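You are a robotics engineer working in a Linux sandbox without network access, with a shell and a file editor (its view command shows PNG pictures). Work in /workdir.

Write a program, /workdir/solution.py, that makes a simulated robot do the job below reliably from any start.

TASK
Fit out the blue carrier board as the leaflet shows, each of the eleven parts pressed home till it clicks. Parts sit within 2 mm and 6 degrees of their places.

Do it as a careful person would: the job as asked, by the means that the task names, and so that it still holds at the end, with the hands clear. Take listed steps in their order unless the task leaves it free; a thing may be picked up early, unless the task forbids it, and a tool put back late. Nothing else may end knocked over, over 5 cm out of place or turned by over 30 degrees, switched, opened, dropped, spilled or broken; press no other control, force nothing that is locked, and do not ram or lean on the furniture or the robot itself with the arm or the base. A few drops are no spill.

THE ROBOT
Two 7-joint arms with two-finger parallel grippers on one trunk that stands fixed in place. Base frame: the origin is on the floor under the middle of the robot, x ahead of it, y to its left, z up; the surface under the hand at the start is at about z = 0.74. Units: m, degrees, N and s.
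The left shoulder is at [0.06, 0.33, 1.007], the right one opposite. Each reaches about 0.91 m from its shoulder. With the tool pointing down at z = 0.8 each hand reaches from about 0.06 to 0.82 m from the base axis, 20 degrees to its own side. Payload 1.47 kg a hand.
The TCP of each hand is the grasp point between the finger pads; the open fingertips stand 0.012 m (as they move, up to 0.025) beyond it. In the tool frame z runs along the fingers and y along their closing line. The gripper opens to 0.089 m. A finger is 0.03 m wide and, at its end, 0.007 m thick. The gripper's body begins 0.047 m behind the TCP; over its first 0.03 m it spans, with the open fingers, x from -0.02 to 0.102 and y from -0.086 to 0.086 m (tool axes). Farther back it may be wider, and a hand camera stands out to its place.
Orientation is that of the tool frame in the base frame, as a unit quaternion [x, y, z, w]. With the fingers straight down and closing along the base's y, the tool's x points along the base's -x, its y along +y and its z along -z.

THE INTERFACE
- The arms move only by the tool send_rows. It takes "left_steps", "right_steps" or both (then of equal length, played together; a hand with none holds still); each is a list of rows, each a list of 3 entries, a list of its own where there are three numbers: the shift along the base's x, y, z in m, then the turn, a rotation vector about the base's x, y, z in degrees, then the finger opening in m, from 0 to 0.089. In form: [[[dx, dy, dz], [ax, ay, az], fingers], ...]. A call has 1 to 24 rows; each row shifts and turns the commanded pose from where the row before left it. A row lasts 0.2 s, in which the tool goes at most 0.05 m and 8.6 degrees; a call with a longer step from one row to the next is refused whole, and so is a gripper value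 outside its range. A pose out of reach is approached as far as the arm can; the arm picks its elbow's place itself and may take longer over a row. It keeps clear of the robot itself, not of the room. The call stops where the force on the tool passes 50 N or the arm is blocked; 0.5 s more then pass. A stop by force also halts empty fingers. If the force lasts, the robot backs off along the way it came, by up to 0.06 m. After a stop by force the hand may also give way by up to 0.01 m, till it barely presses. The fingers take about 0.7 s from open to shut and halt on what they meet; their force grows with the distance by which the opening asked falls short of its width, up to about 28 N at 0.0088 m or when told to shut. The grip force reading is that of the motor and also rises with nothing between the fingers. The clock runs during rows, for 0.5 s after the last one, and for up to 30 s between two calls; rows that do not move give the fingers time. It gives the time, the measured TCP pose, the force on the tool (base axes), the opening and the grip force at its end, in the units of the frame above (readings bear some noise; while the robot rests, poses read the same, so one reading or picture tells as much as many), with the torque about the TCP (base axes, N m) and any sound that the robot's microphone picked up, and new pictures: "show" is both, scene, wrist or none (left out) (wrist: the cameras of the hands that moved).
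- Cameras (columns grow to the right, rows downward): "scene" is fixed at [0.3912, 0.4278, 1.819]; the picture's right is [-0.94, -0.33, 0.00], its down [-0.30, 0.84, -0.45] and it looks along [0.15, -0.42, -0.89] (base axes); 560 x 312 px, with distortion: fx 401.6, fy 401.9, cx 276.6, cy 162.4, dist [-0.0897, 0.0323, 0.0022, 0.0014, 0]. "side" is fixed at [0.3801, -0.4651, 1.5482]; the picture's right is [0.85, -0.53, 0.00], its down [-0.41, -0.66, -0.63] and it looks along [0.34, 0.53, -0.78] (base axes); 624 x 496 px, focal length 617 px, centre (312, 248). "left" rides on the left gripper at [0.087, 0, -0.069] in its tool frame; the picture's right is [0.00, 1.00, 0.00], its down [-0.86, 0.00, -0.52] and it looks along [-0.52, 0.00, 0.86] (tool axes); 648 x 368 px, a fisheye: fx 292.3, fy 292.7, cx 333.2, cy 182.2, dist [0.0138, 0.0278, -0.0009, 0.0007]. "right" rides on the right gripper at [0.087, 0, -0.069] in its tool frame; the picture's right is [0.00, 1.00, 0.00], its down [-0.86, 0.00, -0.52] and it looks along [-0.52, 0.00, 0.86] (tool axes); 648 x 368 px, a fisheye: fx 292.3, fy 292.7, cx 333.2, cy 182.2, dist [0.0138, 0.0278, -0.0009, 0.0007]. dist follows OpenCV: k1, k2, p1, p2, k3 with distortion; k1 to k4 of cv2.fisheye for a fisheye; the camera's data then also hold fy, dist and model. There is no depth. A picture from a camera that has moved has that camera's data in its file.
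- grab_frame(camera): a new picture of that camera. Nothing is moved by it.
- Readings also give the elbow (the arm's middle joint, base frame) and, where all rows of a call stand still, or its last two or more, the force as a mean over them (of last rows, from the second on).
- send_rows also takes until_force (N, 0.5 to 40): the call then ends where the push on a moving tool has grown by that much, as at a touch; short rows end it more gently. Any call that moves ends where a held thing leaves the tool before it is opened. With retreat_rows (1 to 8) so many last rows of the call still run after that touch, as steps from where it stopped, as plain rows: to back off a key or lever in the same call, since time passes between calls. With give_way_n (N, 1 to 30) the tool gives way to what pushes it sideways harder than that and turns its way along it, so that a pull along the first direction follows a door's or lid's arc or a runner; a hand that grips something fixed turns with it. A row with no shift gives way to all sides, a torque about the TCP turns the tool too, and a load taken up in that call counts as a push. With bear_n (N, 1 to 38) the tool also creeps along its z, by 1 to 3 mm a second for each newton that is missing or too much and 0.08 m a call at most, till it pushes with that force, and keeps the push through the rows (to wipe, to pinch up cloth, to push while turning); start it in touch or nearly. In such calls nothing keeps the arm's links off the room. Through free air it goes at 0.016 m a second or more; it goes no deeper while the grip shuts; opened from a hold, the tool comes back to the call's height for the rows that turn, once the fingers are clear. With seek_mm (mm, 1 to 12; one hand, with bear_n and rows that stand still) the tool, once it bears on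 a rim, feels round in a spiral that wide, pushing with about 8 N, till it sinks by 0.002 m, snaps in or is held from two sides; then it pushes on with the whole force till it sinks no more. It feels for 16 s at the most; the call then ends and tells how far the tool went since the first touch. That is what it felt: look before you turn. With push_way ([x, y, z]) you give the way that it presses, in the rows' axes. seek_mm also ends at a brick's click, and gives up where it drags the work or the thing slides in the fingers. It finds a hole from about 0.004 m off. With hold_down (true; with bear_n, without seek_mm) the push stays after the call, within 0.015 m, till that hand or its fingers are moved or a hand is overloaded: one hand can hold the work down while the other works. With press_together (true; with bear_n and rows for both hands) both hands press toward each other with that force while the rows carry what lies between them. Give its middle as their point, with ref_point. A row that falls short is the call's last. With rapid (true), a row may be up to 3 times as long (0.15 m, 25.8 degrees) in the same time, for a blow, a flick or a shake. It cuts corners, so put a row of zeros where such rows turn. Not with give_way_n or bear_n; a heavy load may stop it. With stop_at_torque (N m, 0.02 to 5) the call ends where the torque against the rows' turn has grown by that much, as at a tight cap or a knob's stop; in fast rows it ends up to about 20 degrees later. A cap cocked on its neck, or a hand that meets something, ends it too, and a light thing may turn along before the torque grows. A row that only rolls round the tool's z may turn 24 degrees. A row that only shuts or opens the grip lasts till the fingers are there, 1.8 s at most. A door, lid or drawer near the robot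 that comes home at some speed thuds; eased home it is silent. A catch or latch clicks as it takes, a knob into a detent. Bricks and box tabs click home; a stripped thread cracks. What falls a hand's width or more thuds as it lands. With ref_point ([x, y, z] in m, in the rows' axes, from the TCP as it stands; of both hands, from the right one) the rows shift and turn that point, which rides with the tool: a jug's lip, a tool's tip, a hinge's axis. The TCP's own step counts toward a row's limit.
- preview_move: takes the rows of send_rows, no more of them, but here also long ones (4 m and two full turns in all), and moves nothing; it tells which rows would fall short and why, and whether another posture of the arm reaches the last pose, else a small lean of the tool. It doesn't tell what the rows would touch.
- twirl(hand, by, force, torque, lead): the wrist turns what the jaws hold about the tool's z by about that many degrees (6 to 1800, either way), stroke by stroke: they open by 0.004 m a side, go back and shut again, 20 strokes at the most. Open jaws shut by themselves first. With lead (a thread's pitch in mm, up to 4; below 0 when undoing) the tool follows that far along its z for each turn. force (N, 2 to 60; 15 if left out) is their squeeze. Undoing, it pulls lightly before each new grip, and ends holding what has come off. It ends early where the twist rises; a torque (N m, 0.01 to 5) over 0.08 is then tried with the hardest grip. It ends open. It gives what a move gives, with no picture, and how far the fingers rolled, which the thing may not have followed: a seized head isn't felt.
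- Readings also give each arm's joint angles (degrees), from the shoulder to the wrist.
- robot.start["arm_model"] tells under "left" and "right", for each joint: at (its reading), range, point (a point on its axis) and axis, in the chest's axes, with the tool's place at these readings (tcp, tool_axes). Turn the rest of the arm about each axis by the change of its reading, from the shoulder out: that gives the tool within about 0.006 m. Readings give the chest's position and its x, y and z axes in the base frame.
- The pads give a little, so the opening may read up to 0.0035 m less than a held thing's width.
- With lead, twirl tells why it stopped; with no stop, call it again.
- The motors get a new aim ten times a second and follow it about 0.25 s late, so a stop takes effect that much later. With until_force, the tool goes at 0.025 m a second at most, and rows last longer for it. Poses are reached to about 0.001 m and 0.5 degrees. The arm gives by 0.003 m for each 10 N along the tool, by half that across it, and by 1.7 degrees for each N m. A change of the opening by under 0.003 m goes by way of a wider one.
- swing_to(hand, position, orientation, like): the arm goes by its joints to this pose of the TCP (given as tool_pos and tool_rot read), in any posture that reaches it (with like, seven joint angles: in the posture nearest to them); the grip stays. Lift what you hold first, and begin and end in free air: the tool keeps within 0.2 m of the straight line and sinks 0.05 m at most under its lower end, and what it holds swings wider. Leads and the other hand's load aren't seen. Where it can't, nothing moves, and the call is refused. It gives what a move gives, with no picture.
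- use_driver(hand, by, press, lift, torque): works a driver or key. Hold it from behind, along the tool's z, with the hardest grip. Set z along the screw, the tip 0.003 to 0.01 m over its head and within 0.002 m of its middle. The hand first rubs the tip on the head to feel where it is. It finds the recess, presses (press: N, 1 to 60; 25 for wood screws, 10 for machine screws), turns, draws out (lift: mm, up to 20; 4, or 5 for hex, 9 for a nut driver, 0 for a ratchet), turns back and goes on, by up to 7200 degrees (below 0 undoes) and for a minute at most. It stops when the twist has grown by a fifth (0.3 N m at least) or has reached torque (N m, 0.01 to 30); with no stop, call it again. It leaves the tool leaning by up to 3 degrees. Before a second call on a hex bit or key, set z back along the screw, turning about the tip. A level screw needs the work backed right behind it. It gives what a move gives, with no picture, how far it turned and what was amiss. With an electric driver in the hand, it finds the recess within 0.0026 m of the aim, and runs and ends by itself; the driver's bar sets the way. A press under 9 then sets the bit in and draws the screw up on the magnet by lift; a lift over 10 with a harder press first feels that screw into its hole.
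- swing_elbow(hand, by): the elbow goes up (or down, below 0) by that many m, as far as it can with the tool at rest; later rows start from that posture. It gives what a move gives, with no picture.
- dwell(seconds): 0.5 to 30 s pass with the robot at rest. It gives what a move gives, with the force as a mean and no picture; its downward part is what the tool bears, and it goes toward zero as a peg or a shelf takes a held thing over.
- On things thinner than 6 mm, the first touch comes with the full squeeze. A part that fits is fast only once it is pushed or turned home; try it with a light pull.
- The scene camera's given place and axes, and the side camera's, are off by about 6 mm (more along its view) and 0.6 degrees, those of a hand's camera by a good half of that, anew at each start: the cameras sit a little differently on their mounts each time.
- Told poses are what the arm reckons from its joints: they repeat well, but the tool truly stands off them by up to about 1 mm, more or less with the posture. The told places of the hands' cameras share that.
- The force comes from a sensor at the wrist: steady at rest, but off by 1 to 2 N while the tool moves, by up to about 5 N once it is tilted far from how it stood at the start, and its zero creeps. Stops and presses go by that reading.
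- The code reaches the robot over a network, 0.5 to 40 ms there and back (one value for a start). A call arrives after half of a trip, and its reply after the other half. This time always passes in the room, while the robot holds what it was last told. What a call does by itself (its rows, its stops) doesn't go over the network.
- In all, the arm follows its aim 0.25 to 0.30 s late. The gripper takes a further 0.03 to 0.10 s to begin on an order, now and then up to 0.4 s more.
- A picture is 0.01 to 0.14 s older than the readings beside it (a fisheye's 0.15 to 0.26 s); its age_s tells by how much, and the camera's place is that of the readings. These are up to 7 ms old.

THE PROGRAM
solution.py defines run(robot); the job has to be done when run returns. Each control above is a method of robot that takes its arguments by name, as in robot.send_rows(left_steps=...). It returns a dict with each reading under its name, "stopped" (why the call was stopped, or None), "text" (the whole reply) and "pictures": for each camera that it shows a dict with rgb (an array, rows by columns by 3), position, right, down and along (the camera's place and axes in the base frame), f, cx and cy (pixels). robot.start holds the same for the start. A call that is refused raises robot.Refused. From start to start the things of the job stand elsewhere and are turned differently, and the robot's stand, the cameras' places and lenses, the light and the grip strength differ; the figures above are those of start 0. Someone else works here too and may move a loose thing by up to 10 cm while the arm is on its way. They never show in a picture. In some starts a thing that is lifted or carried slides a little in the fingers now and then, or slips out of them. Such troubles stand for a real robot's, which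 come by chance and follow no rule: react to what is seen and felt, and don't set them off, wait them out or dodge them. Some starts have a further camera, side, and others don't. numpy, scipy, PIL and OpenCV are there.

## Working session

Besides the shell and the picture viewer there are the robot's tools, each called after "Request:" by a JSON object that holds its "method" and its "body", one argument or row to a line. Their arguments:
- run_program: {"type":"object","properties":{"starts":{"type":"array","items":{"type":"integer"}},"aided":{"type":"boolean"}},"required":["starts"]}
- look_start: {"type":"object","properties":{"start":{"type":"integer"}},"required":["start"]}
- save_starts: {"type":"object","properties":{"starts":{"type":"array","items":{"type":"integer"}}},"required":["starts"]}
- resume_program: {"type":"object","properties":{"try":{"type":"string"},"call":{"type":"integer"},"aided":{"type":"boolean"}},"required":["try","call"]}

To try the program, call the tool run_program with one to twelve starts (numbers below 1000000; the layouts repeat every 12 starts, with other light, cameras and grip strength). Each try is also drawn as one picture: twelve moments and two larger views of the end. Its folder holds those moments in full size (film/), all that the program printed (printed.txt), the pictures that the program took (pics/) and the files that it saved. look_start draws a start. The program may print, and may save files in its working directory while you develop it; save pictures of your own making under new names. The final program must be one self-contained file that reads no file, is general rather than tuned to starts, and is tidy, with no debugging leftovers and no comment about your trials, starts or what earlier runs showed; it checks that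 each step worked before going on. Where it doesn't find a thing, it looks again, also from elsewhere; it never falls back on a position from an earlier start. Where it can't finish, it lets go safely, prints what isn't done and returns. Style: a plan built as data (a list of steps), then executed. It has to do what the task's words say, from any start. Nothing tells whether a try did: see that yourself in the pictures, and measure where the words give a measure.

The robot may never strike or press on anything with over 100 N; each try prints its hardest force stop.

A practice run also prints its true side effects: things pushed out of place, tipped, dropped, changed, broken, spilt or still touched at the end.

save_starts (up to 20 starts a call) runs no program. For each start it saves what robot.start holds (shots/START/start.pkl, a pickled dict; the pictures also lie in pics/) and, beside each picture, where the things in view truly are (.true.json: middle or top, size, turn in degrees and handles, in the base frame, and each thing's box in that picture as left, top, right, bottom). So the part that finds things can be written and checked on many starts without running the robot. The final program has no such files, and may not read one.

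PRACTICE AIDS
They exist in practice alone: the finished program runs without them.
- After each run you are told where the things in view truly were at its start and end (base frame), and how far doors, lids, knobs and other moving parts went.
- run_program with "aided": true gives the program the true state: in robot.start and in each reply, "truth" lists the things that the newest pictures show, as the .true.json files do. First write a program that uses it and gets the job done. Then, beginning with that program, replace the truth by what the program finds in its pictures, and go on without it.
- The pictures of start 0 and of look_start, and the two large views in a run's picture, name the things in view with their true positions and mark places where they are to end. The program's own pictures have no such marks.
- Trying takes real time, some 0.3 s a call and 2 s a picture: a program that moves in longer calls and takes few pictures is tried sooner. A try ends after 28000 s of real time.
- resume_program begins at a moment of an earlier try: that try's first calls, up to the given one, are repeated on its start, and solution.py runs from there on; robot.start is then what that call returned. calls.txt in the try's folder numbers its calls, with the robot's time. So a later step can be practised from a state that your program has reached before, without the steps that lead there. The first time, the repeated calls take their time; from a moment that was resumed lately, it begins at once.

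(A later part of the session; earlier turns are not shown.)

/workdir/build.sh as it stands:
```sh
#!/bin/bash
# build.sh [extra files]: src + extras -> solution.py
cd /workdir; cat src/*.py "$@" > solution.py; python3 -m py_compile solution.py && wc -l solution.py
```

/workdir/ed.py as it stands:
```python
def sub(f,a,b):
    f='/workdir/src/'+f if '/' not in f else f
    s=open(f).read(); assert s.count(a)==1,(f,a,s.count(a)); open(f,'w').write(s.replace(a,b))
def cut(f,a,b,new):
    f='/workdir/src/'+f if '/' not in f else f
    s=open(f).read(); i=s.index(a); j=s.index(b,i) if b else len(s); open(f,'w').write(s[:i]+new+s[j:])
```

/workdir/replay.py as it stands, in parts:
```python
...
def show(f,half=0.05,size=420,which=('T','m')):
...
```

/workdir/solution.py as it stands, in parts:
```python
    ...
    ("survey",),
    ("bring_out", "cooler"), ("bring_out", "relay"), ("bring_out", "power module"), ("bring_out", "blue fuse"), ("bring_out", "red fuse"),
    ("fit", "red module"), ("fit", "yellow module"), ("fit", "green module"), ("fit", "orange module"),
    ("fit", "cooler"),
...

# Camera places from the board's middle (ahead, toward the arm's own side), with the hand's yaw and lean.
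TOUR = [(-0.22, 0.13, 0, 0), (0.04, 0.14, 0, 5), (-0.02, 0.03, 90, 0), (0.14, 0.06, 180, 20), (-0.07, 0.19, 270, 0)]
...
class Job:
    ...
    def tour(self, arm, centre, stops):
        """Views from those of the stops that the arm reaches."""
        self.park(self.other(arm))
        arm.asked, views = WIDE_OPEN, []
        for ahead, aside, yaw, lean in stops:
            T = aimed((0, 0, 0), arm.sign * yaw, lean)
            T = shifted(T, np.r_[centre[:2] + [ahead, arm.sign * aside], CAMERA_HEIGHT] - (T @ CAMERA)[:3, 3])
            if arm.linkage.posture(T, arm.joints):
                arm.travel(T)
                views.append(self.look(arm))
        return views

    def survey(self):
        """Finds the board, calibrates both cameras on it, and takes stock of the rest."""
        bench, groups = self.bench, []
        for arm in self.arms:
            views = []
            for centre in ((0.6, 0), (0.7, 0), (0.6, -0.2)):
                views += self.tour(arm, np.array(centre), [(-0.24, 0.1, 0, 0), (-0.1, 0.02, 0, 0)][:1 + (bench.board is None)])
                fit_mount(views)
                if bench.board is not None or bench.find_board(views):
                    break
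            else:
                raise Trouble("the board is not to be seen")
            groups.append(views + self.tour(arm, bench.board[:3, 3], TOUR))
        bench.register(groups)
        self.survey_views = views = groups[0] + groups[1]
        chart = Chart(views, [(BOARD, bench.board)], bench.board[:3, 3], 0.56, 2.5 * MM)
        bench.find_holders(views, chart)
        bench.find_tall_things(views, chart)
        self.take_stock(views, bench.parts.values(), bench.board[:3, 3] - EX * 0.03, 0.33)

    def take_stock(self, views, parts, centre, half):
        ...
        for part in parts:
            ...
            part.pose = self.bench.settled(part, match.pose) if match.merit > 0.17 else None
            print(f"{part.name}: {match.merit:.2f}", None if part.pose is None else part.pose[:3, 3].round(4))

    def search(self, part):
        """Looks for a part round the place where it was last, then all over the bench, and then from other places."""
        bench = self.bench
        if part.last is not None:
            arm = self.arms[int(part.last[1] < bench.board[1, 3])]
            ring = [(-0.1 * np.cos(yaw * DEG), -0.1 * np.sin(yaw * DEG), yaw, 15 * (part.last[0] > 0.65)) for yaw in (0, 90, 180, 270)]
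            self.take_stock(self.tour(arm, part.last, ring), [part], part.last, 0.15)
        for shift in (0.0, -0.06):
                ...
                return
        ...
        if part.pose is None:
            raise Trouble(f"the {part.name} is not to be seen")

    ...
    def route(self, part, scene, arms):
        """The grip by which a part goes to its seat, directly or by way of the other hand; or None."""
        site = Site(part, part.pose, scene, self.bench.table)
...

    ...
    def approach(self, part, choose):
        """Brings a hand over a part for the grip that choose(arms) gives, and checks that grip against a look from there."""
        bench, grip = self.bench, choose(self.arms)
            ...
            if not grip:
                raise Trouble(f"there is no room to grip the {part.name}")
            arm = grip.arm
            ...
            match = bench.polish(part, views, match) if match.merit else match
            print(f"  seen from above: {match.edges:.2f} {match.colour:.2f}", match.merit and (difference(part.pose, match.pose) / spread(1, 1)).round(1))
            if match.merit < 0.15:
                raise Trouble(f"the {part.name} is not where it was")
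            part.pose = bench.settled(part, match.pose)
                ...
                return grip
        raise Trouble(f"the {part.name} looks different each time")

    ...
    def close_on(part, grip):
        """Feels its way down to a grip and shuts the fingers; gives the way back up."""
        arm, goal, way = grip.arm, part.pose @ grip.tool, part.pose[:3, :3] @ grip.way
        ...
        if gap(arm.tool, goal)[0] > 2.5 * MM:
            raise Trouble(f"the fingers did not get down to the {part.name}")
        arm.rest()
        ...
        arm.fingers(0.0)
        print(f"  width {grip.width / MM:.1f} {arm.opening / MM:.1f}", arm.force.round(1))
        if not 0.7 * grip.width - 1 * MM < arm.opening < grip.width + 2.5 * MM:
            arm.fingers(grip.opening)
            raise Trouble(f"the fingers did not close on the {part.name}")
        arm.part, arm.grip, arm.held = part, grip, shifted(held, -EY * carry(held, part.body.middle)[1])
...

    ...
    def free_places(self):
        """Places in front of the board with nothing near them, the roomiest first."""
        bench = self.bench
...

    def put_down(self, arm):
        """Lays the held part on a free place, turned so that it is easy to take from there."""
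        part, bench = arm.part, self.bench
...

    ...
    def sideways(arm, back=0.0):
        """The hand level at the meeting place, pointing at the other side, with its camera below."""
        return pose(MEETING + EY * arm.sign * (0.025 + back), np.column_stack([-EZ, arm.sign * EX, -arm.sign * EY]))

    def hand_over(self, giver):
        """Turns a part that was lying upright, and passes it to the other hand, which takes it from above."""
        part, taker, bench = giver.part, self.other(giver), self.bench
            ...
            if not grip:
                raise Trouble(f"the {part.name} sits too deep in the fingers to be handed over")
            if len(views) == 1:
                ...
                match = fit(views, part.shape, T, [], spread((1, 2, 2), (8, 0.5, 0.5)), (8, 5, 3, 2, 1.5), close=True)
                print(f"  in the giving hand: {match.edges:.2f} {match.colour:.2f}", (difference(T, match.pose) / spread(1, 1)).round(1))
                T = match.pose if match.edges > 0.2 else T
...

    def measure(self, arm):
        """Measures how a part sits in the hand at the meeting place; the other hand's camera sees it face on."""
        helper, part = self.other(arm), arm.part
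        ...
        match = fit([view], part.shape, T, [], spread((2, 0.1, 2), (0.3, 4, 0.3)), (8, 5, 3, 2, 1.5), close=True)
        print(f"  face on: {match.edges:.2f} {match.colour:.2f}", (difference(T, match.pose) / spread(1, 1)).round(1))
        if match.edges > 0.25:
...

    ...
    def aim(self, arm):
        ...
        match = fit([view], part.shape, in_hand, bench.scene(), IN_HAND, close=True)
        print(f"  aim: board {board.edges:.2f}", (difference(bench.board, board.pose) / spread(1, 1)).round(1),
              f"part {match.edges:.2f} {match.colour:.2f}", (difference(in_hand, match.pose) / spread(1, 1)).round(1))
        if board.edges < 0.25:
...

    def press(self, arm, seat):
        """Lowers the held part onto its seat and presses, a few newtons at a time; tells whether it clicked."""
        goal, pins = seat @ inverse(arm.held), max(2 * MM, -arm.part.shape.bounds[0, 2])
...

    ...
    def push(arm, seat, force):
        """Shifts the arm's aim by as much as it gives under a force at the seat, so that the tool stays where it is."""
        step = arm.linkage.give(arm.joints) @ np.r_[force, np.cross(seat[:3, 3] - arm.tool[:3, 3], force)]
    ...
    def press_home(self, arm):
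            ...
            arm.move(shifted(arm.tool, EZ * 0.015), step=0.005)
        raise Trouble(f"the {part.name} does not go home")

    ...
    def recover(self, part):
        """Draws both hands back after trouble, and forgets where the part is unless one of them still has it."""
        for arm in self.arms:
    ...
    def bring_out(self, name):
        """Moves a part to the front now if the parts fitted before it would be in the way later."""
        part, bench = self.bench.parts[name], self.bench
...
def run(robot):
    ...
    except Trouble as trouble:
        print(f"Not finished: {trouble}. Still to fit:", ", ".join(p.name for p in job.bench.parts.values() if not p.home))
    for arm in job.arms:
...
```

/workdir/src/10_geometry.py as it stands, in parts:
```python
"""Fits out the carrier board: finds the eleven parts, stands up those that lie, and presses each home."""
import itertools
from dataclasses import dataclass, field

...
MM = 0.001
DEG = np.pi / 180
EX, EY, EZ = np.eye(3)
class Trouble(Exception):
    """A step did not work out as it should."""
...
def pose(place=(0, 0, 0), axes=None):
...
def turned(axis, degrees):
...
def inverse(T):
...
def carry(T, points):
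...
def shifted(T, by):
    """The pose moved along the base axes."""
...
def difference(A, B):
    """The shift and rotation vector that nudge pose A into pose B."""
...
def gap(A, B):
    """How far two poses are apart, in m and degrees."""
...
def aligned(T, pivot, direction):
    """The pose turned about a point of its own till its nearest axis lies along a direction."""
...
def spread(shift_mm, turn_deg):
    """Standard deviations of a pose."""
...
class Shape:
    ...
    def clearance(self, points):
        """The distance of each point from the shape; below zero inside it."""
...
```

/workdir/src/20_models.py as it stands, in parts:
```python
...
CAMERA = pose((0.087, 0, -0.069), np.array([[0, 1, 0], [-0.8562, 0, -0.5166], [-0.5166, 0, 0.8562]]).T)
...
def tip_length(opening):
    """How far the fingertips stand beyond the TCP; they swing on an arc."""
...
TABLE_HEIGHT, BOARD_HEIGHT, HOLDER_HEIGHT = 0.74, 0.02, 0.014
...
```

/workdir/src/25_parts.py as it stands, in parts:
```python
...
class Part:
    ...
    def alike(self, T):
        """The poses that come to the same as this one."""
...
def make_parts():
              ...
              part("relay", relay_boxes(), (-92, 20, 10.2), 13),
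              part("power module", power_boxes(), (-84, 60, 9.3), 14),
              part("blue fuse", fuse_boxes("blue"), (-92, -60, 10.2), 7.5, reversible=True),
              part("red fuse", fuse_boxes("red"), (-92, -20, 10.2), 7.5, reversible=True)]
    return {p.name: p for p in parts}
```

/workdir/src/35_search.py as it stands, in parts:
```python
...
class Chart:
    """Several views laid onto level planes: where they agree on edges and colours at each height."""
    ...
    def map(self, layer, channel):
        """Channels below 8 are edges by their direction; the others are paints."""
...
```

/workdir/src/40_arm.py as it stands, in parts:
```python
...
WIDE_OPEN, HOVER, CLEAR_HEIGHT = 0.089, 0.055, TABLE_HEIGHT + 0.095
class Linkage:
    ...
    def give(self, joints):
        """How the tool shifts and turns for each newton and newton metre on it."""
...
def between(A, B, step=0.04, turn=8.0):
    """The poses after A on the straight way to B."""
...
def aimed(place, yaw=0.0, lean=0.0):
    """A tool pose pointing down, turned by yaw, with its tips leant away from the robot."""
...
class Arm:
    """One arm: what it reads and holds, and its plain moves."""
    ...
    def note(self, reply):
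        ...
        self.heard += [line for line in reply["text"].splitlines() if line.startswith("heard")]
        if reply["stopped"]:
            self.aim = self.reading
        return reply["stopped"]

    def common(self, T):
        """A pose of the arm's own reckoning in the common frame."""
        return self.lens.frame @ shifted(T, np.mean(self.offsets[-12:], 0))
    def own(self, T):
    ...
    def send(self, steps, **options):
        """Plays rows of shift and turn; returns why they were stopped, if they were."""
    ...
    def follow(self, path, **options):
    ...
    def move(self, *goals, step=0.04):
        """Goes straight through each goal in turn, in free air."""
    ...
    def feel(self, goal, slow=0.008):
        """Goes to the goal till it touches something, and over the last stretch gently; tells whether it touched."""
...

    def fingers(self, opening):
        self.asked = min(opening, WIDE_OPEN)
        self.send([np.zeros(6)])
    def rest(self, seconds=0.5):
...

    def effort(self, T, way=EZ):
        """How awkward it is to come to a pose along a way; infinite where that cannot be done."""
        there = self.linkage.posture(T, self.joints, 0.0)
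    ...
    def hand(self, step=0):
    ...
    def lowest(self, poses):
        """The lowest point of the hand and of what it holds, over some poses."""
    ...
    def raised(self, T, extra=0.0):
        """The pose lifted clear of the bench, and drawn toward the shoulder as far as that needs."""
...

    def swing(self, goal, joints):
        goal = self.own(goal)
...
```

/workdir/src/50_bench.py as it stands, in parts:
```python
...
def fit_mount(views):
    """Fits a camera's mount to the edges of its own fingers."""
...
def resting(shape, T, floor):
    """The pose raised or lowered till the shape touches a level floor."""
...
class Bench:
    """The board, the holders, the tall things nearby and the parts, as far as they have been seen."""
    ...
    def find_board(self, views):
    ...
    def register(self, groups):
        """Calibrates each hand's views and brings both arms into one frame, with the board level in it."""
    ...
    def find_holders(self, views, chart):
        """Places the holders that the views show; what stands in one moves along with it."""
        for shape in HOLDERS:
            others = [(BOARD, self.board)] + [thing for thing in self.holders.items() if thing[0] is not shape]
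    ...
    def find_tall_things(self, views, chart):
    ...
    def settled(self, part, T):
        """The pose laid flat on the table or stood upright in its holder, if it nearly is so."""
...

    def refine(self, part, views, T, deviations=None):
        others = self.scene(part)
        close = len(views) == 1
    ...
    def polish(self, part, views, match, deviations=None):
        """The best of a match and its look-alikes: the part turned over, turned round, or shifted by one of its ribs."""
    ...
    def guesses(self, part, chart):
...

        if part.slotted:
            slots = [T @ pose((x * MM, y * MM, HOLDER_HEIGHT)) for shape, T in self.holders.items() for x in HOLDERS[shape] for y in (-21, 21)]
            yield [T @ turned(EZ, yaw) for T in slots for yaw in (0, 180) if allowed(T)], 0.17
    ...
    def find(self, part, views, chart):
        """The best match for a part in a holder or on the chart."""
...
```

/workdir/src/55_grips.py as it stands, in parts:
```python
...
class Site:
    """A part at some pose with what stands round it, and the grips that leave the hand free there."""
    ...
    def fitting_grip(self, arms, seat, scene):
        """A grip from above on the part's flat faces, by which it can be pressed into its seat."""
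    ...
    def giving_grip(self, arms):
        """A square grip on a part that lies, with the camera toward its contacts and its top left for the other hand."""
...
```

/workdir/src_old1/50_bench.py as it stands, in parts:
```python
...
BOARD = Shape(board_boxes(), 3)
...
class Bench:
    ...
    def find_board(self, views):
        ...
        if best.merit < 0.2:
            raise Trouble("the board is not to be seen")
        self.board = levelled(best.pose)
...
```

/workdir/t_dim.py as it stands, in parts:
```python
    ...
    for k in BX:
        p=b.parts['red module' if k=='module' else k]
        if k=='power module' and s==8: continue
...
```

```bash
cd /workdir && cp -r src src_old2 && python3 - <<'E'
exec(open('/workdir/ed.py').read())
A='40_arm.py'
sub(A,'''        if reply["stopped"]:
            self.aim = self.reading
        return reply["stopped"]
''','''        if reply["stopped"]:
            self.aim = self.reading
        if self.part and self.opening < self.grip.width - 2.5 * MM:
            raise Trouble(f"the {self.part.name} slipped in the fingers")
        return reply["stopped"]
''')
sub(A,'''    def fingers(self, opening):
''','''    def creep(self, goal, way, step):
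        """Comes to the goal in short steps with rests, which keep it on its line, till it touches; gives the unloaded force."""
        self.rest()
        unloaded = self.force
        for _ in range(30):
            left = difference(self.tool, goal)[:3]
            ahead = -left @ way
            if ahead < 0.6 * MM or (self.force - unloaded) @ way > 1.5:
                break
            self.send([np.r_[0.7 * (left + ahead * way) - min(step, ahead) * way, 0, 0, 0], np.zeros(6), np.zeros(6)])
        return unloaded

    def fingers(self, opening):
''')
cut(A,'    def swing(self, goal, joints):',None,'''    def aside(self, near):
        """The pose in which the hand waits out of the way, turned to suit some joint angles."""
        poses = [aimed((0.33, self.sign * 0.36, TABLE_HEIGHT + 0.24), yaw) for yaw in range(0, 360, 30)]
        return min(poses, key=lambda T: self.strain(T, near, 0.5))

    def swing(self, goal, near):
        """Rises, goes by its joints to a place over the goal and comes down; tells whether there was a way."""
        for extra in (0.01, 0.04, 0.08, 0.12):
            tops = [self.raised(T, extra) for T in (self.tool, goal)]
            ends = [shifted(T, EX * min(0.0, 0.66 - T[0, 3])) for T in tops]
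            joints = [(self.linkage.posture(T, like, 3.0) or [like])[0] for T, like in zip(ends, (self.joints, near))]
            if self.lowest(map(self.linkage.tool, np.linspace(*joints, 12))) > CLEAR_HEIGHT:
                break
        if gap(self.tool, ends[0])[0] > 3 * MM:
            self.move(tops[0], ends[0])
        end = self.own(ends[1])
        try:
            reply = self.robot.swing_to(hand=self.side, position=end[:3, 3].tolist(), like=(joints[1] / DEG).tolist(),
                                        orientation=Rotation.from_matrix(end[:3, :3]).as_quat().tolist())
        except self.robot.Refused:
            return False
        self.aim = end
        if self.note(reply):
            raise Trouble(f"the {self.side} arm was stopped: {reply['stopped']}")
        if gap(ends[1], goal)[0] > 0.1 * MM:
            self.move(tops[1], goal)
        return True

    def travel(self, goal):
        """Goes up, across and down to a goal; by a swing where the posture has to change much, if need be by way of the side."""
        posture = self.linkage.posture(goal, self.joints)
        if not posture:
            raise Trouble(f"the {self.side} arm cannot reach {goal[:3, 3].round(2)}")
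        if np.abs(posture[0] - self.joints).max() < 60 * DEG:
            close = np.all(np.array(gap(self.tool, goal)) < (0.02, 10))
            self.move(*([] if close else [self.raised(self.tool), self.raised(goal)]), goal)
            if np.all(np.array(gap(self.tool, goal)) < (0.005, 2)):
                return
        if self.swing(goal, posture[0]):
            return
        for near in (self.joints, posture[0]):
            via = self.aside(near)
            self.swing(via, self.linkage.posture(via, near, 0.5)[0])
        if not self.swing(goal, posture[0]):
            raise Trouble(f"the {self.side} arm finds no way to {goal[:3, 3].round(2)}")


''')
sub(A,'''    def effort(self, T, way=EZ):
''','''    def strain(self, T, near=None, pull=0.15):
        """The cost of the best posture for a pose; infinite where there is none."""
        return (self.linkage.posture(T, self.joints if near is None else near, pull) or (None, np.inf))[1]

    def effort(self, T, way=EZ):
''')
E
cat > src/60_job.py <<'E'
# ---------------------------------------------------------------- the job

PLAN = [
    ("survey",),
    ("bring_out", "cooler"), ("bring_out", "relay"), ("bring_out", "power module"), ("bring_out", "blue fuse"), ("bring_out", "red fuse"),
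    ("fit", "red module"), ("fit", "yellow module"), ("fit", "green module"), ("fit", "orange module"),
    ("fit", "cooler"),
    ("fit", "radio"), ("fit", "clock"),
    ("fit", "relay"), ("fit", "power module"),
    ("fit", "blue fuse"), ("fit", "red fuse"),
    ("check",),
]

# Camera places from the board's middle (ahead, toward the arm's own side), with the hand's yaw and lean.
TOUR = [(-0.22, 0.13, 0, 0), (0.04, 0.14, 0, 5), (-0.02, 0.03, 90, 0), (0.14, 0.06, 180, 20), (-0.07, 0.19, 270, 0)]
CAMERA_HEIGHT = TABLE_HEIGHT + 0.205
MEETING = np.array([0.40, 0.0, TABLE_HEIGHT + 0.16])
AIMS_OFF = np.array([(0, 0, 0), (0, 0, 0), (0, 1, 0), (0, -1, 0), (1.5, 0, 0), (-1.5, 0, 0)]) * MM


def fit_in_hand(views, shape, T, tool, scene):
    """The best match for a held part, which may have slid or turned between the pads."""
    closing = np.abs(tool[:3, 1])
    deviations, pads = spread(2 - 1.8 * closing, 0.4 + 4 * closing), tool @ pose(EZ * 0.015)
    slides = [pads @ pose((x * MM, 0, z * MM)) @ turned(EY, angle) @ inverse(pads)
              for x, z, angle in itertools.product((0, -4, 4), (0, 5, -4), (0, -12, 12))]
    plain, *slid = (fit(views, shape, slide @ T, scene, deviations, (8, 5, 3, 2, 1.5), close=True) for slide in slides)
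    rival = max(slid, key=lambda match: match.edges)
    return rival if rival.edges > plain.edges + 0.06 else plain


class Job:
    def __init__(self, robot):
        self.arms = [Arm(robot, side) for side in ("left", "right")]
        self.bench = Bench()

    def other(self, arm):
        return self.arms[arm is self.arms[0]]

    @staticmethod
    def park(arm):
        if arm.sign * arm.tool[1, 3] < 0.33 or arm.tool[2, 3] < TABLE_HEIGHT + 0.2:
            arm.travel(arm.aside(arm.joints))

    def look(self, arm):
        view, other = arm.look(), self.other(arm)
        view.others = [(other.hand(), other.tool)]
        return view

    # ------------------------------------------------------------ finding things

    def tour(self, arm, centre, stops):
        """Views from those of the stops that the arm reaches."""
        self.park(self.other(arm))
        arm.asked, views = WIDE_OPEN, []
        for ahead, aside, yaw, lean in stops:
            T = aimed((0, 0, 0), arm.sign * yaw, lean)
            T = shifted(T, np.r_[centre[:2] + [ahead, arm.sign * aside], CAMERA_HEIGHT] - (T @ CAMERA)[:3, 3])
            if arm.strain(T) < np.inf:
                arm.travel(T)
                views.append(self.look(arm))
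        return views

    def survey(self):
        """Finds the board, calibrates both cameras on it, and takes stock of the rest."""
        bench, groups = self.bench, []
        for arm in self.arms:
            views = []
            for centre in ((0.6, 0), (0.7, 0), (0.6, -0.2)):
                views += self.tour(arm, np.array(centre), [(-0.24, 0.1, 0, 0), (-0.1, 0.02, 0, 0)][:1 + (bench.board is None)])
                fit_mount(views)
                if bench.board is not None or bench.find_board(views):
                    break
            else:
                raise Trouble("the board is not to be seen")
            groups.append(views + self.tour(arm, bench.board[:3, 3], TOUR))
        bench.register(groups)
        views = groups[0] + groups[1]
        chart = Chart(views, [(BOARD, bench.board)], bench.board[:3, 3], 0.56, 2.5 * MM)
        bench.find_holders(views, chart)
        bench.find_tall_things(views, chart)
        self.take_stock(views, bench.parts.values(), bench.board[:3, 3] - EX * 0.03, 0.33)

    def take_stock(self, views, parts, centre, half):
        chart = Chart(views, self.bench.scene(), centre, half, 1.25 * MM)
        for part in parts:
            match = self.bench.find(part, views, chart)
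            part.pose = self.bench.settled(part, match.pose) if match.merit > 0.17 else None
            part.home = part.pose is not None and self.bench.seated(part, part.pose)
            print(f"{part.name}: {match.merit:.2f}", None if part.pose is None else part.pose[:3, 3].round(4))

    def search(self, part):
        """Looks for a part round the place where it was last, then all over the bench, and then from other places."""
        bench = self.bench
        if part.last is not None:
            arm = self.arms[int(part.last[1] < bench.board[1, 3])]
            ring = [(-0.1 * np.cos(yaw * DEG), -0.1 * np.sin(yaw * DEG), yaw, 15 * (part.last[0] > 0.65)) for yaw in (0, 90, 180, 270)]
            self.take_stock(self.tour(arm, part.last, ring), [part], part.last, 0.15)
        for shift in (0.0, -0.06):
            if part.pose is not None:
                return
            centre = bench.board[:3, 3] + EX * shift
            views = [view for arm in self.arms for view in self.tour(arm, centre, TOUR)]
            bench.find_holders(views, Chart(views, [(BOARD, bench.board)], centre, 0.56, 2.5 * MM))
            self.take_stock(views, [part], centre - EX * 0.03, 0.4)
        if part.pose is None:
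            raise Trouble(f"the {part.name} is not to be seen")

    # ------------------------------------------------------------ taking and moving parts

    def route(self, part, scene, arms):
        """The grip by which a part goes to its seat, directly or by way of the other hand; or None."""
        site = Site(part, part.pose, scene, self.bench.table)
        return site.fitting_grip(arms, self.bench.seat(part), scene) or site.giving_grip(arms)

    def any_grip(self, part, scene, arms):
        return Site(part, part.pose, scene, self.bench.table).any_grip(arms)

    def approach(self, part, choose):
        """Brings a hand over a part for the grip that choose(arms) gives, and checks that grip against a look from there."""
        bench, grip = self.bench, choose(self.arms)
        for _ in range(3):
            if not grip:
                raise Trouble(f"there is no room to grip the {part.name}")
            arm = grip.arm
            self.park(self.other(arm))
            arm.asked = grip.opening
            arm.travel(part.pose @ shifted(grip.tool, grip.way * HOVER))
            views = [self.look(arm)]
            match = bench.refine(part, views, part.pose)
            match = bench.polish(part, views, match) if match.merit else match
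            print(f"  seen from above: {match.edges:.2f} {match.colour:.2f}", match.merit and (difference(part.pose, match.pose) / spread(1, 1)).round(1))
            if match.merit < 0.15:
                raise Trouble(f"the {part.name} is not where it was")
            part.pose = bench.settled(part, match.pose)
            grip = choose([arm]) or choose(self.arms)
            if grip and grip.arm is arm and gap(arm.tool, part.pose @ grip.tool)[1] < 20:
                return grip
        raise Trouble(f"the {part.name} looks different each time")

    @staticmethod
    def close_on(part, grip):
        """Feels its way down to a grip and shuts the fingers; gives the way back up."""
        arm, goal, way = grip.arm, part.pose @ grip.tool, part.pose[:3, :3] @ grip.way
        above = shifted(goal, way * 0.04)
        arm.asked = grip.opening
        arm.move(above)
        if grip.opening - grip.width < 6 * MM:
            depth = tip_length(grip.opening) - carry(inverse(grip.tool), part.body.corners)[:, 2].min()
            if not arm.feel(shifted(goal, way * min(depth + 4 * MM, 0.035)), 0):
                arm.creep(goal, way, 2.5 * MM)
        else:
            arm.feel(goal)
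        print(f"  {arm.side} grip {grip.purpose} {grip.cost:.1f} play {(grip.opening - grip.width) / 2 / MM:.0f}", (difference(goal, arm.tool) / spread(1, 1)).round(1))
        if gap(arm.tool, goal)[0] > 2.5 * MM:
            arm.move(above, step=0.012)
            raise Trouble(f"the fingers did not get down to the {part.name}")
        arm.rest()
        held = aligned(inverse(arm.tool) @ part.pose, part.body.middle, EY)
        arm.fingers(0.0)
        print(f"  width {grip.width / MM:.1f} {arm.opening / MM:.1f}", arm.force.round(1))
        if not 0.7 * grip.width - 1 * MM < arm.opening < grip.width + 2.5 * MM:
            arm.fingers(grip.opening)
            arm.move(above, step=0.012)
            raise Trouble(f"the fingers did not close on the {part.name}")
        arm.part, arm.grip, arm.held = part, grip, shifted(held, -EY * carry(held, part.body.middle)[1])
        grip.width, part.pose = arm.opening, None
        return way

    def lift(self, part, choose):
        grip = self.approach(part, choose)
        way = self.close_on(part, grip)
        grip.arm.move(shifted(grip.arm.tool, way * 0.012), shifted(grip.arm.tool, way * 0.05), step=0.012)

    def take(self, part):
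        scene = self.bench.scene(part)
        self.lift(part, lambda arms: self.route(part, scene, arms) or self.any_grip(part, scene, arms))

    @staticmethod
    def release(arm, way):
        part, arm.part = arm.part, None
        part.last = carry(arm.tool @ arm.held, part.body.middle)
        arm.fingers(arm.grip.opening)
        arm.move(shifted(arm.tool, way * HOVER))

    def free_places(self):
        """Places in front of the board with nothing near them, the roomiest first."""
        bench = self.bench
        places = np.array([np.r_[bench.board[0, 3] - ahead, y, bench.table] for ahead in (0.17, 0.19, 0.21) for y in np.arange(-0.2, 0.21, 0.02)])
        room = np.min([shape.clearance(carry(inverse(T), places)) for shape, T in bench.scene()], 0)
        return places[np.argsort(np.abs(places[:, 1]) * 0.1 - room.clip(0, 0.06))]

    def lower(self, arm, goal, margin):
        """Brings the held part down till it touches the table, and lets it go."""
        self.park(self.other(arm))
        arm.travel(shifted(goal, EZ * (0.012 + margin)))
        arm.feel(shifted(goal, -EZ * margin), 0.006 + 2 * margin)
        self.release(arm, -arm.tool[:3, 2])

    def put_down(self, arm):
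        """Lays the held part on a free place, turned so that it is easy to take from there."""
        part, bench = arm.part, self.bench
        flat = pose(axes=aligned(arm.tool @ arm.held, part.body.middle, EZ)[:3, :3])
        for place in self.free_places()[:6]:
            poses = [turned(EZ, yaw) @ flat for yaw in range(0, 360, 30)]
            poses = [resting(part.shape, shifted(T, place - carry(T, part.body.middle)), bench.table) for T in poses]
            costs = [arm.strain(T @ inverse(arm.held)) for T in poses]
            for k in np.argsort(costs)[:6]:
                site = Site(part, poses[k], bench.scene(), bench.table)
                if costs[k] < np.inf and (site.fitting_grip(self.arms, bench.seat(part), bench.scene()) or site.giving_grip(self.arms)):
                    self.lower(arm, poses[k] @ inverse(arm.held), 3 * MM)
                    part.pose = poses[k]
                    return
        self.let_go(arm)

    def let_go(self, arm):
        """Sets the held part down on a free place, however it may sit in the fingers."""
        goal = min((aimed(self.free_places()[0], yaw) for yaw in range(0, 360, 30)), key=arm.strain)
        self.lower(arm, shifted(goal, EZ * (self.bench.table - arm.lowest([goal]))), 0.015)

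    # ------------------------------------------------------------ from hand to hand

    @staticmethod
    def sideways(arm, back=0.0):
        """The hand level at the meeting place, pointing at the other side, with its camera below."""
        return pose(MEETING + EY * arm.sign * (0.025 + back), np.column_stack([-EZ, arm.sign * EX, -arm.sign * EY]))

    def hand_over(self, giver):
        """Turns a part that was lying upright, and passes it to the other hand, which takes it from above."""
        part, taker, bench = giver.part, self.other(giver), self.bench
        self.park(taker)
        giver.travel(self.sideways(giver))
        views, scene = [self.look(giver)], bench.scene(part) + [(giver.hand(2), giver.tool)]
        tool = views[0].tool
        T = tool @ giver.held
        for _ in range(2):
            grip = Site(part, T, scene, bench.table).fitting_grip([taker], bench.seat(part), scene)
            if not grip:
                raise Trouble(f"the {part.name} sits too deep in the fingers to be handed over")
            if len(views) == 1:
                taker.asked = grip.opening
                taker.travel(T @ shifted(grip.tool, grip.way * 0.04))
                views.append(self.look(taker))
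                match = fit_in_hand(views, part.shape, T, tool, [])
                print(f"  in the giving hand: {match.edges:.2f} {match.colour:.2f}", (difference(T, match.pose) / spread(1, 1)).round(1))
                T = match.pose if match.edges > 0.2 else T
        part.pose = T
        self.close_on(part, grip)
        giver.part = None
        giver.fingers(giver.opening + 0.03)
        self.measure(taker)

    def measure(self, arm):
        """Measures how a part sits in the hand at the meeting place; the other hand's camera sees it face on."""
        helper, part = self.other(arm), arm.part
        helper.move(self.sideways(helper, 0.05))
        view, T = self.look(helper), arm.tool @ arm.held
        match = fit_in_hand([view], part.shape, T, arm.tool, [])
        print(f"  face on: {match.edges:.2f} {match.colour:.2f}", (difference(T, match.pose) / spread(1, 1)).round(1))
        if match.edges > 0.25:
            arm.held = inverse(arm.tool) @ match.pose
        helper.move(self.sideways(helper, 0.14))
        self.park(helper)

    def inspect(self, arm):
        helper = self.other(arm)
        upright = pose(MEETING + EZ * 0.005, np.diag(np.r_[np.ones(2) * np.sign((arm.tool @ arm.held)[0, 0]), 1]))
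        arm.travel(upright @ inverse(arm.held))
        helper.asked = 0.05
        helper.travel(self.sideways(helper, 0.16))
        self.measure(arm)

    # ------------------------------------------------------------ pressing home

    def aim(self, arm):
        """Holds the part just over its seat and looks; gives the seat, and whether the part seems to have slid."""
        part, bench = arm.part, self.bench
        seat = min(part.alike(bench.seat(part)), key=lambda T: arm.strain(T @ inverse(arm.held)))
        self.park(self.other(arm))
        arm.travel(shifted(seat, EZ * 0.018) @ inverse(arm.held))
        view = self.look(arm)
        in_hand = view.tool @ arm.held
        board = fit([view], BOARD, bench.board, bench.scene()[1:] + [(part.shape, in_hand)], spread((1, 1, 0.4), (0.1, 0.1, 0.2)), (4, 3, 2, 1.5))
        match = fit_in_hand([view], part.shape, in_hand, view.tool, bench.scene())
        print(f"  aim: board {board.edges:.2f}", (difference(bench.board, board.pose) / spread(1, 1)).round(1),
              f"part {match.edges:.2f} {match.colour:.2f}", (difference(in_hand, match.pose) / spread(1, 1)).round(1))
        if board.edges > 0.25:
            seat = board.pose @ inverse(bench.board) @ seat
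        return seat, np.any(np.abs(difference(in_hand, match.pose)) > spread((1.6, 1.6, 3), 3))

    def press(self, arm, seat):
        """Lowers the held part onto its seat and presses, a few newtons at a time; tells whether it clicked."""
        goal, pins = seat @ inverse(arm.held), max(2 * MM, -arm.part.shape.bounds[0, 2])
        arm.move(shifted(goal, EZ * (pins + 0.004)), step=0.004)
        arm.heard = []
        unloaded = arm.creep(goal, EZ, 1.5 * MM)
        touched = difference(arm.tool, goal)[2]
        for _ in range(16):
            load, left = arm.force - unloaded, difference(arm.tool, goal)
            print("    ", load.round(1), (-left / spread(1, 1)).round(1), arm.heard, round(arm.opening / MM, 1))
            clicked = any("snap" in sound or "click" in sound for sound in arm.heard)
            on_rim = load[2] > 18 and left[2] - touched < 1.5 * MM
            if clicked or on_rim or load[2] > 34 or left[2] > 0.005:
                break
            self.push(arm, seat, np.r_[0.5 * load[:2], -4.0])
        self.push(arm, seat, (load - EZ).clip([-9, -9, 0], None))
        return clicked

    @staticmethod
    def push(arm, seat, force):
        """Shifts the arm's aim by as much as it gives under a force at the seat, so that the tool stays where it is."""
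        step = arm.linkage.give(arm.joints) @ np.r_[force, np.cross(seat[:3, 3] - arm.tool[:3, 3], force)]
        step[:3] += force * np.array([0.15, 0.15, 0.3]) * MM
        arm.send([step / 2, step / 2, np.zeros(6)])

    def press_home(self, arm):
        part = arm.part
        for attempt, off in enumerate(AIMS_OFF):
            seat, slid = self.aim(arm)
            if slid or attempt == 1:
                self.inspect(arm)
                seat, _ = self.aim(arm)
            if self.press(arm, shifted(seat, off)):
                self.release(arm, EZ)
                if not self.bench.confirm(part, [self.look(arm)], seat):
                    raise Trouble(f"the {part.name} clicked but is not in its seat")
                return
            arm.move(shifted(arm.tool, EZ * 0.015), step=0.005)
        raise Trouble(f"the {part.name} does not go home")

    # ------------------------------------------------------------ the steps of the plan

    def recover(self, part, afresh):
        """Draws both hands back after trouble, and forgets where the part is unless one of them still has it."""
        for arm in self.arms:
            held, arm.part = arm.part, None
            arm.rest(1.0)
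            if held and arm.opening > 1 * MM:
                if afresh or arm.opening < arm.grip.width - 2.5 * MM:
                    arm.grip.purpose = "let_go"
                arm.part, arm.grip.width = held, arm.opening
            elif held:
                part.last = arm.tool[:3, 3]
            if arm.lowest([arm.tool]) < CLEAR_HEIGHT:
                arm.follow(between(arm.tool, shifted(arm.tool, -arm.tool[:3, 2] * 0.04), 0.01))
        if part.pose is not None:
            part.last, part.pose = part.pose[:3, 3], None

    def work_on(self, part, done, take):
        """Does the next thing that a part needs till done() holds; after trouble it tries again or begins afresh."""
        troubles, recovered = 0, 0
        for _ in range(40):
            holder = next((arm for arm in self.arms if arm.part is part), None)
            try:
                if recovered < troubles:
                    self.recover(part, troubles % 2 == 0)
                    recovered = troubles
                elif holder:
                    getattr(self, holder.grip.purpose)(holder)
                elif done():
                    return
                elif part.pose is None:
                    self.search(part)
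                else:
                    take(part)
            except Trouble as trouble:
                print(trouble)
                troubles += 1
                if troubles > 7:
                    break
        raise Trouble(f"the {part.name} could not be fitted")

    def bring_out(self, name):
        """Moves a part to the front now if the parts fitted before it would be in the way later."""
        part, bench = self.bench.parts[name], self.bench
        if part.pose is None:
            return
        earlier = list(itertools.takewhile(lambda p: p is not part, bench.parts.values()))
        gone = [p.shape for p in earlier]
        later = [thing for thing in bench.scene(part) if thing[0] not in gone] + [(p.shape, bench.seat(p)) for p in earlier]
        if self.route(part, later, self.arms):
            return
        now, then = (self.any_grip(part, scene, self.arms) for scene in (bench.scene(part), later))
        if now and (not then or now.cost < then.cost - 0.2):
            self.work_on(part, lambda: part.pose is not None and part.pose[0, 3] < bench.board[0, 3],
                         lambda _: self.lift(part, lambda arms: self.any_grip(part, bench.scene(part), arms)))

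    def fit(self, name):
        part = self.bench.parts[name]
        self.work_on(part, lambda: part.home, self.take)

    def check(self):
        """Looks the board over once more, and fits again whatever is not in its seat."""
        bench = self.bench
        arm = min(self.arms, key=lambda a: abs(a.tool[1, 3]))
        views = self.tour(arm, bench.board[:3, 3], [(-0.2, 0.0, 0, 0), (-0.05, 0.1, 270, 0), (0.0, -0.08, 90, 0)])
        for part in bench.parts.values():
            if not bench.confirm(part, views, part.pose):
                self.fit(part.name)

    def withdraw(self):
        """Puts down whatever is still held and takes both hands clear."""
        for arm in self.arms:
            with contextlib.suppress(Trouble):
                if arm.part:
                    self.recover(arm.part, True)
                if arm.part:
                    self.let_go(arm)
            with contextlib.suppress(Trouble):
                self.park(arm)


def run(robot):
    job = Job(robot)
    try:
        for step, *what in PLAN:
            print(step, *what)
            getattr(job, step)(*what)
    except Trouble as trouble:
        print(f"Not finished: {trouble}. Still to fit:", ", ".join(p.name for p in job.bench.parts.values() if not p.home))
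    job.withdraw()
E
python3 - <<'E'
exec(open('/workdir/ed.py').read())
sub('10_geometry.py','import itertools\n','import contextlib\nimport itertools\n')
B='50_bench.py'
sub(B,'''    def refine(self, part, views, T, deviations=None):
''','''    def seated(self, part, T):
        return any(np.all(np.array(gap(seat, T)) < (2.2 * MM, 6)) for seat in part.alike(self.seat(part)))

    def confirm(self, part, views, seat):
        """Whether the views show the part in its seat; if not, its place counts as unknown."""
        match = self.refine(part, views, seat, spread((0.3, 0.3, 2), (1, 2, 0.5)))
        print(f"  {part.name} seated: {match.edges:.2f} {match.colour:.2f}", match.merit and (difference(seat, match.pose) / spread(1, 1)).round(1))
        part.home = match.merit > 0.08 and self.seated(part, match.pose)
        part.pose, part.last = seat if part.home else None, seat[:3, 3]
        return part.home

    def refine(self, part, views, T, deviations=None):
''')
sub(B,'''        if part.slotted:
''','''        if part.last is not None:
            yield [shifted(self.seat(part), EZ * rise) for rise in (0, 0.003, 0.006)], 0.27
        if part.slotted:
''')
sub(B,'''        """Places the holders that the views show; what stands in one moves along with it."""
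''','''        """Places the holders that the views show."""
''')
E
grep -n "def feel" -A7 src/40_arm.py; python3 resume.py 015 fit "blue fuse"
```

```text
157:    def feel(self, goal, slow=0.008):
158-        """Goes to the goal till it touches something, and over the last stretch gently; tells whether it touched."""
159-        length = gap(self.tool, goal)[0]
160-        near = nudged(goal, difference(goal, self.tool) * min(1.0, slow / length))
161-        path = between(self.tool, near, 0.005, 3) if length > slow else []
162-        return self.follow(path + between(near, goal, 0.002, 3), until_force=3.5) is not None
163-
164-    def creep(self, goal, way, step):
1738 solution.py
015_start8 call 748
```

```bash
cd /workdir && ./build.sh dev_tail.py
```

```text
1736 solution.py
```

Request:
{"method": "run_program", "body": {
  "starts": [0,5],
  "aided": true
}}

```text
start 0: the program ran to its end; ended at 792 s after 560 calls; force stops 0; side effects: none; picture: runs/016_start0/film.png
truly, at the start (base frame, m): red node module middle [0.761, 0.15, 0.77], turned -89.0 degrees; yellow node module middle [0.665, 0.191, 0.77], turned -89.0 degrees; green node module middle [0.76, 0.192, 0.77], turned -89.0 degrees; orange node module middle [0.666, 0.149, 0.77], turned -89.0 degrees; clock card middle [0.717, -0.14, 0.765], turned -93.0 degrees; purple radio stick middle [0.715, -0.182, 0.767], turned -93.0 degrees; power module middle [0.793, -0.039, 0.746], turned 66.0 degrees; grey relay middle [0.691, 0.225, 0.748], turned 64.0 degrees; red fuse middle [0.482, -0.148, 0.743], turned -141.0 degrees; blue fuse middle [0.48, 0.028, 0.743], turned -51.0 degrees; copper chip cooler middle [0.454, 0.099, 0.749], turned -173.0 degrees; yellow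 deck middle [0.577, -0.28, 0.757], turned -93.0 degrees; green patch lead middle [0.579, 0.538, 0.743]; card holder middle [0.676, -0.159, 0.747], turned -93.0 degrees; blue patch lead middle [0.579, 0.452, 0.743]; green deck middle [0.577, -0.432, 0.757], turned -92.0 degrees
truly, at the end (base frame, m): red node module middle [0.707, 0.07, 0.786], turned -90.0 degrees; yellow node module middle [0.707, 0.03, 0.786], turned -90.0 degrees; green node module middle [0.707, -0.01, 0.786], turned -90.0 degrees; orange node module middle [0.706, -0.05, 0.787], turned -90.0 degrees; clock card middle [0.59, -0.01, 0.78], turned -90.0 degrees; purple radio stick middle [0.59, -0.05, 0.783], turned -90.0 degrees; power module middle [0.427, -0.02, 0.746], turned 60.0 degrees; grey relay middle [0.691, 0.229, 0.748], turned 141.0 degrees; red fuse middle [0.482, -0.148, 0.743], turned -141.0 degrees; blue fuse middle [0.48, 0.028, 0.743], turned -51.0 degrees; copper chip cooler middle [0.587, 0.036, 0.771], turned 90.0 degrees; red patch lead middle [0.579, 0.367, 0.743]; green deck middle [0.577, -0.432, 0.757], turned -92.0 degrees; yellow deck middle [0.577, -0.28, 0.757], turned -93.0 degrees; yellow patch lead middle [0.58, 0.282, 0.743]; blue patch lead middle [0.579, 0.452, 0.743]
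 9.8] [-0.1 -0.1  1.1  0.2 -0.  -0.1] ['heard: snap'] 8.2
  radio seated: 0.72 0.65 [-0.1 -0.2  0.8  0.2 -0.8 -0. ]
fit clock
  [call 307 t 439 real 593]
  seen from above: 0.73 0.20 [ 0.3 -0.6 -0.  -0.7  0.1  0. ]
  right grip press_home 0.4 play 7 [-0.8 -0.4  0.6  0.1  0.1 -0.1]
  width 6.8 7.1 [ 0.3 -0.2 -0.2]
  aim: board 0.68 [ 0.   0.1  0.3  0.  -0.  -0. ] part 0.58 0.22 [-0.8 -0.1  0.6  0.3  0.4  0.1]
     [0.  0.  1.8] [ 0.5  0.4  5.2 -0.2  0.  -0. ] [] 7.1
     [0.3 0.6 4.2] [ 0.1  0.3  4.6 -0.1 -0.2 -0. ] [] 7.1
     [0.8 1.3 5.8] [ 0.   0.1  3.6  0.1  0.  -0. ] [] 7.1
     [1.3 1.2 7.6] [-0.1  0.   2.3  0.2 -0.2 -0. ] [] 7.1
     [2.1 0.6 6.8] [ 0.   0.  -0.2  0.2  0.1 -0. ] ['heard: snap'] 7.1
  clock seated: 0.55 0.43 [ 0.  -0.  -0.5 -0.3  0.5  0.2]
fit relay
  [call 333 t 469 real 636]
  seen from above: 0.43 0.78 [ -2.5   2.   -0.2  -4.8   2.9 179.6]
  seen from above: 0.15 0.81 [-0.2  0.   0.   0.  -0.4  0.1]
the relay is not where it was
relay: 0.00 None
relay: 0.46 [0.687  0.2214 0.7475]
  seen from above: 0.58 0.80 [ 0.2  0.  -0.  -1.9 -0.6 -1.7]
  left grip put_down 0.5 play 7 [ 0.8  0.2 12.2  0.1 -0.1 -0.1]
the fingers did not get down to the relay
relay: 0.40 [0.6874 0.2215 0.7475]
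  seen from above: 0.62 0.80 [ 0.1  0.1 -0.  -3.1 -0.2 -0.6]
  left grip put_down 0.5 play 7 [ 0.4  0.6 12.  -0.1  0.1 -0.2]
the fingers did not get down to the relay
relay: 0.42 [0.6874 0.2212 0.7475]
  seen from above: 0.64 0.80 [-0.   0.5  0.  -2.9 -0.7 -0.5]
  left grip put_down 0.4 play 7 [ 0.6 -0.3 11.8  0.1 -0.1 -0.1]
the fingers did not get down to the relay
relay: 0.39 [0.6876 0.2215 0.7475]
  seen from above: 0.62 0.81 [-0.3 -0.2 -0.1 -2.6  0.4 -0.3]
  left grip put_down 0.5 play 7 [ 0.3 -0.5 12.   0.1 -0.1 -0.1]
the fingers did not get down to the relay
relay: 0.43 [0.6874 0.2214 0.7475]
  seen from above: 0.62 0.81 [ 0.   0.2 -0.  -0.5  0.1  0.7]
  left grip put_down 0.5 play 7 [ 0.2 -0.7 12.   0.1  0.1 -0.1]
the fingers did not get down to the relay
relay: 0.41 [0.6875 0.2214 0.7475]
  seen from above: 0.63 0.82 [ 0.   0.1 -0.  -2.1 -0.7 -0.2]
  left grip put_down 0.5 play 7 [ 0.6 -0.2 12.2 -0.1  0.1  0.3]
the fingers did not get down to the relay
relay: 0.41 [0.6875 0.2215 0.7475]
  seen from above: 0.62 0.81 [-0.3  0.  -0.1 -1.  -0.2  0.4]
  left grip put_down 0.4 play 7 [ 0.4 -0.6 12.   0.1  0.1  0.2]
the fingers did not get down to the relay
Not finished: the relay could not be fitted. Still to fit: relay, power module, blue fuse, red fuse

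start 5: the program ran to its end; ended at 1028 s after 733 calls; force stops 0; side effects: none; picture: runs/016_start5/film.png
truly, at the start (base frame, m): red node module middle [0.717, 0.053, 0.77], turned -90.0 degrees; yellow node module middle [0.622, 0.095, 0.77], turned -90.0 degrees; green node module middle [0.717, 0.095, 0.77], turned -90.0 degrees; orange node module middle [0.622, 0.053, 0.77], turned -90.0 degrees; clock card middle [0.669, -0.233, 0.765], turned -87.0 degrees; purple radio stick middle [0.671, -0.274, 0.767], turned -87.0 degrees; power module middle [0.585, 0.022, 0.752], turned -90.0 degrees; grey relay middle [0.35, -0.014, 0.748], turned 105.0 degrees; red fuse middle [0.396, -0.253, 0.743], turned 23.0 degrees; blue fuse middle [0.738, -0.078, 0.743], turned 151.0 degrees; copper chip cooler middle [0.433, -0.057, 0.749], turned -113.0 degrees; yellow deck middle [0.527, -0.38, 0.757], turned -93.0 degrees; yellow patch lead middle [0.53, 0.183, 0.743]; card holder middle [0.63, -0.256, 0.747], turned -87.0 degrees; red patch lead middle [0.529, 0.267, 0.743]; module holder middle [0.624, 0.074, 0.747], turned -90.0 degrees
truly, at the end (base frame, m): red node module middle [0.657, -0.03, 0.787], turned -90.0 degrees; yellow node module middle [0.657, -0.07, 0.787], turned -90.0 degrees; green node module middle [0.657, -0.11, 0.786], turned -90.0 degrees; orange node module middle [0.657, -0.15, 0.786], turned -90.0 degrees; clock card middle [0.54, -0.11, 0.78], turned -90.0 degrees; purple radio stick middle [0.54, -0.15, 0.783], turned -90.0 degrees; power module middle [0.503, -0.03, 0.782], turned -90.0 degrees; grey relay middle [0.495, -0.07, 0.78], turned -90.0 degrees; red fuse middle [0.495, -0.11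, 0.775], turned 90.0 degrees; blue fuse middle [0.495, -0.15, 0.775], turned 90.0 degrees; copper chip cooler middle [0.537, -0.064, 0.771], turned -90.0 degrees; yellow deck middle [0.527, -0.38, 0.757], turned -93.0 degrees; blue patch lead middle [0.529, 0.352, 0.743]; green patch lead middle [0.529, 0.438, 0.743]; red patch lead middle [0.529, 0.267, 0.743]; green deck middle [0.527, -0.532, 0.757], turned -92.0 degrees
dth 6.0 0.0 [-0.5  0.1  0.5]
the fingers did not close on the red fuse
  in the giving hand: 0.57 0.17 [-0.1 -3.3  2.1  2.2 -0.  -0.1]
  right grip press_home 0.7 play 7 [-0.4 -1.2  0.1  0.  -0.1 -0.1]
  width 6.0 6.5 [-0.5  6.4  0.3]
  face on: 0.40 0.38 [ 0.8  0.   0.9 -0.  -5.9  0. ]
REFUSED swing_to it found no way there; nothing moved
  aim: board 0.61 [-0.2 -0.   0.3 -0.  -0.   0. ] part 0.55 0.08 [  2.7   0.5  -5.5  -0.3 -12.2   0.1]
  face on: 0.57 0.70 [ 1.7 -0.  -4.7 -0.1 -7.9  0. ]
  aim: board 0.66 [-0.3  0.1  0.3 -0.  -0.   0. ] part 0.65 0.08 [-2.8  0.5 -4.7 -0.3 -2.   0.1]
     [ 0.6 -1.3  2.5] [ 0.2 -0.2  7.1  0.  -0.2 -0.1] [] 6.0
     [0.1 0.  4.5] [ 0.1 -0.2  6.6  0.1 -0.2  0. ] [] 6.0
     [0.4 0.  7.1] [-0.  -0.1  5.6 -0.1 -0.2  0.1] [] 6.0
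     [-0.2 -0.7  9. ] [ 0.5 -0.3  5.2 -0.1  0.1  0.1] [] 6.0
     [ 1.9  0.1 11.2] [ 0.1 -0.1  4.3  0.1 -0.2  0. ] [] 6.0
     [ 2.5  0.7 10. ] [ 0.3 -0.3  2.3 -0.1 -0.   0.1] [] 6.0
     [ 1.9  0.1 11.7] [ 0.1 -0.   1.1 -0.1 -0.   0.1] ['heard: snap'] 6.0
  red fuse seated: 0.58 0.89 [ 0.  -0.  -0.3 -0.1  0.3 -0.1]
check
  [call 670 t 941 real 1278]
  red module seated: 0.66 0.79 [-0.1 -0.5 -0.6  0.1  0.2 -0. ]
  yellow module seated: 0.60 0.84 [-0.2 -0.  -1.2  0.3 -0.5 -0.2]
  green module seated: 0.54 0.73 [-0.7 -0.4 -0.8 -0.3 -0.6  0.1]
  orange module seated: 0.60 0.78 [-0.3 -0.3  0.1 -0.5 -1.2  0. ]
  cooler seated: 0.66 0.83 [-0.  -0.2 -0.5  0.7 -0.1  0.1]
  radio seated: 0.43 0.75 [ 0.4 -0.  -0.2 -0.   0.  -0.5]
  clock seated: 0.59 0.47 [-0.2  0.1  1.6  0.  -0.8  0. ]
  [call 680 t 960 real 1300]
clock: 0.31 [ 0.5392 -0.1098  0.7697]
  seen from above: 0.55 0.39 [ 7.   0.1  0.  -0.   1.2 -0.7]
  left grip press_home 0.4 play 7 [-0.3  0.3 -0.1  0.2 -0.1 -0.1]
  width 6.8 7.3 [1.1 1.  0.7]
   #702 send_rows: heard: pop
  aim: board 0.50 [-0.  -0.1  0.5  0.   0.   0.1] part 0.52 0.16 [-9.3 -0.2 -0.  -0.1 13.2 -0.2]
  face on: 0.43 0.38 [-6.9  0.  -0.7 -0.  -1.3 -0. ]
  aim: board 0.53 [ 0.2 -0.2  0.4  0.   0.   0.1] part 0.56 0.22 [ 0.2 -0.1 -6.6  0.3 -9.2 -0.1]
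     [-1.1  0.8  2.5] [ 0.2 -0.1 13.4  0.1 -0.   0. ] [] 7.3
     [ 0.7 -1.6  0.5] [-0.4  0.3  9.7 -0.1 -0.   0. ] ['heard: snap'] 7.3
  clock seated: 0.58 0.44 [ 0.  -0.1  0.2  0.  -0.4  0.1]
  relay seated: 0.63 0.94 [ 0.1 -0.3 -0.8  1.   0.2  0.6]
  power module seated: 0.50 0.74 [ 0.1 -0.2 -0.8  1.2  0.4  0.4]
  blue fuse seated: 0.53 0.93 [ 0.  -0.2  0.4  0.   0.3 -0.1]
  red fuse seated: 0.55 0.64 [ 0.1 -0.5 -0.  -0.3  0.8 -0.1]
```

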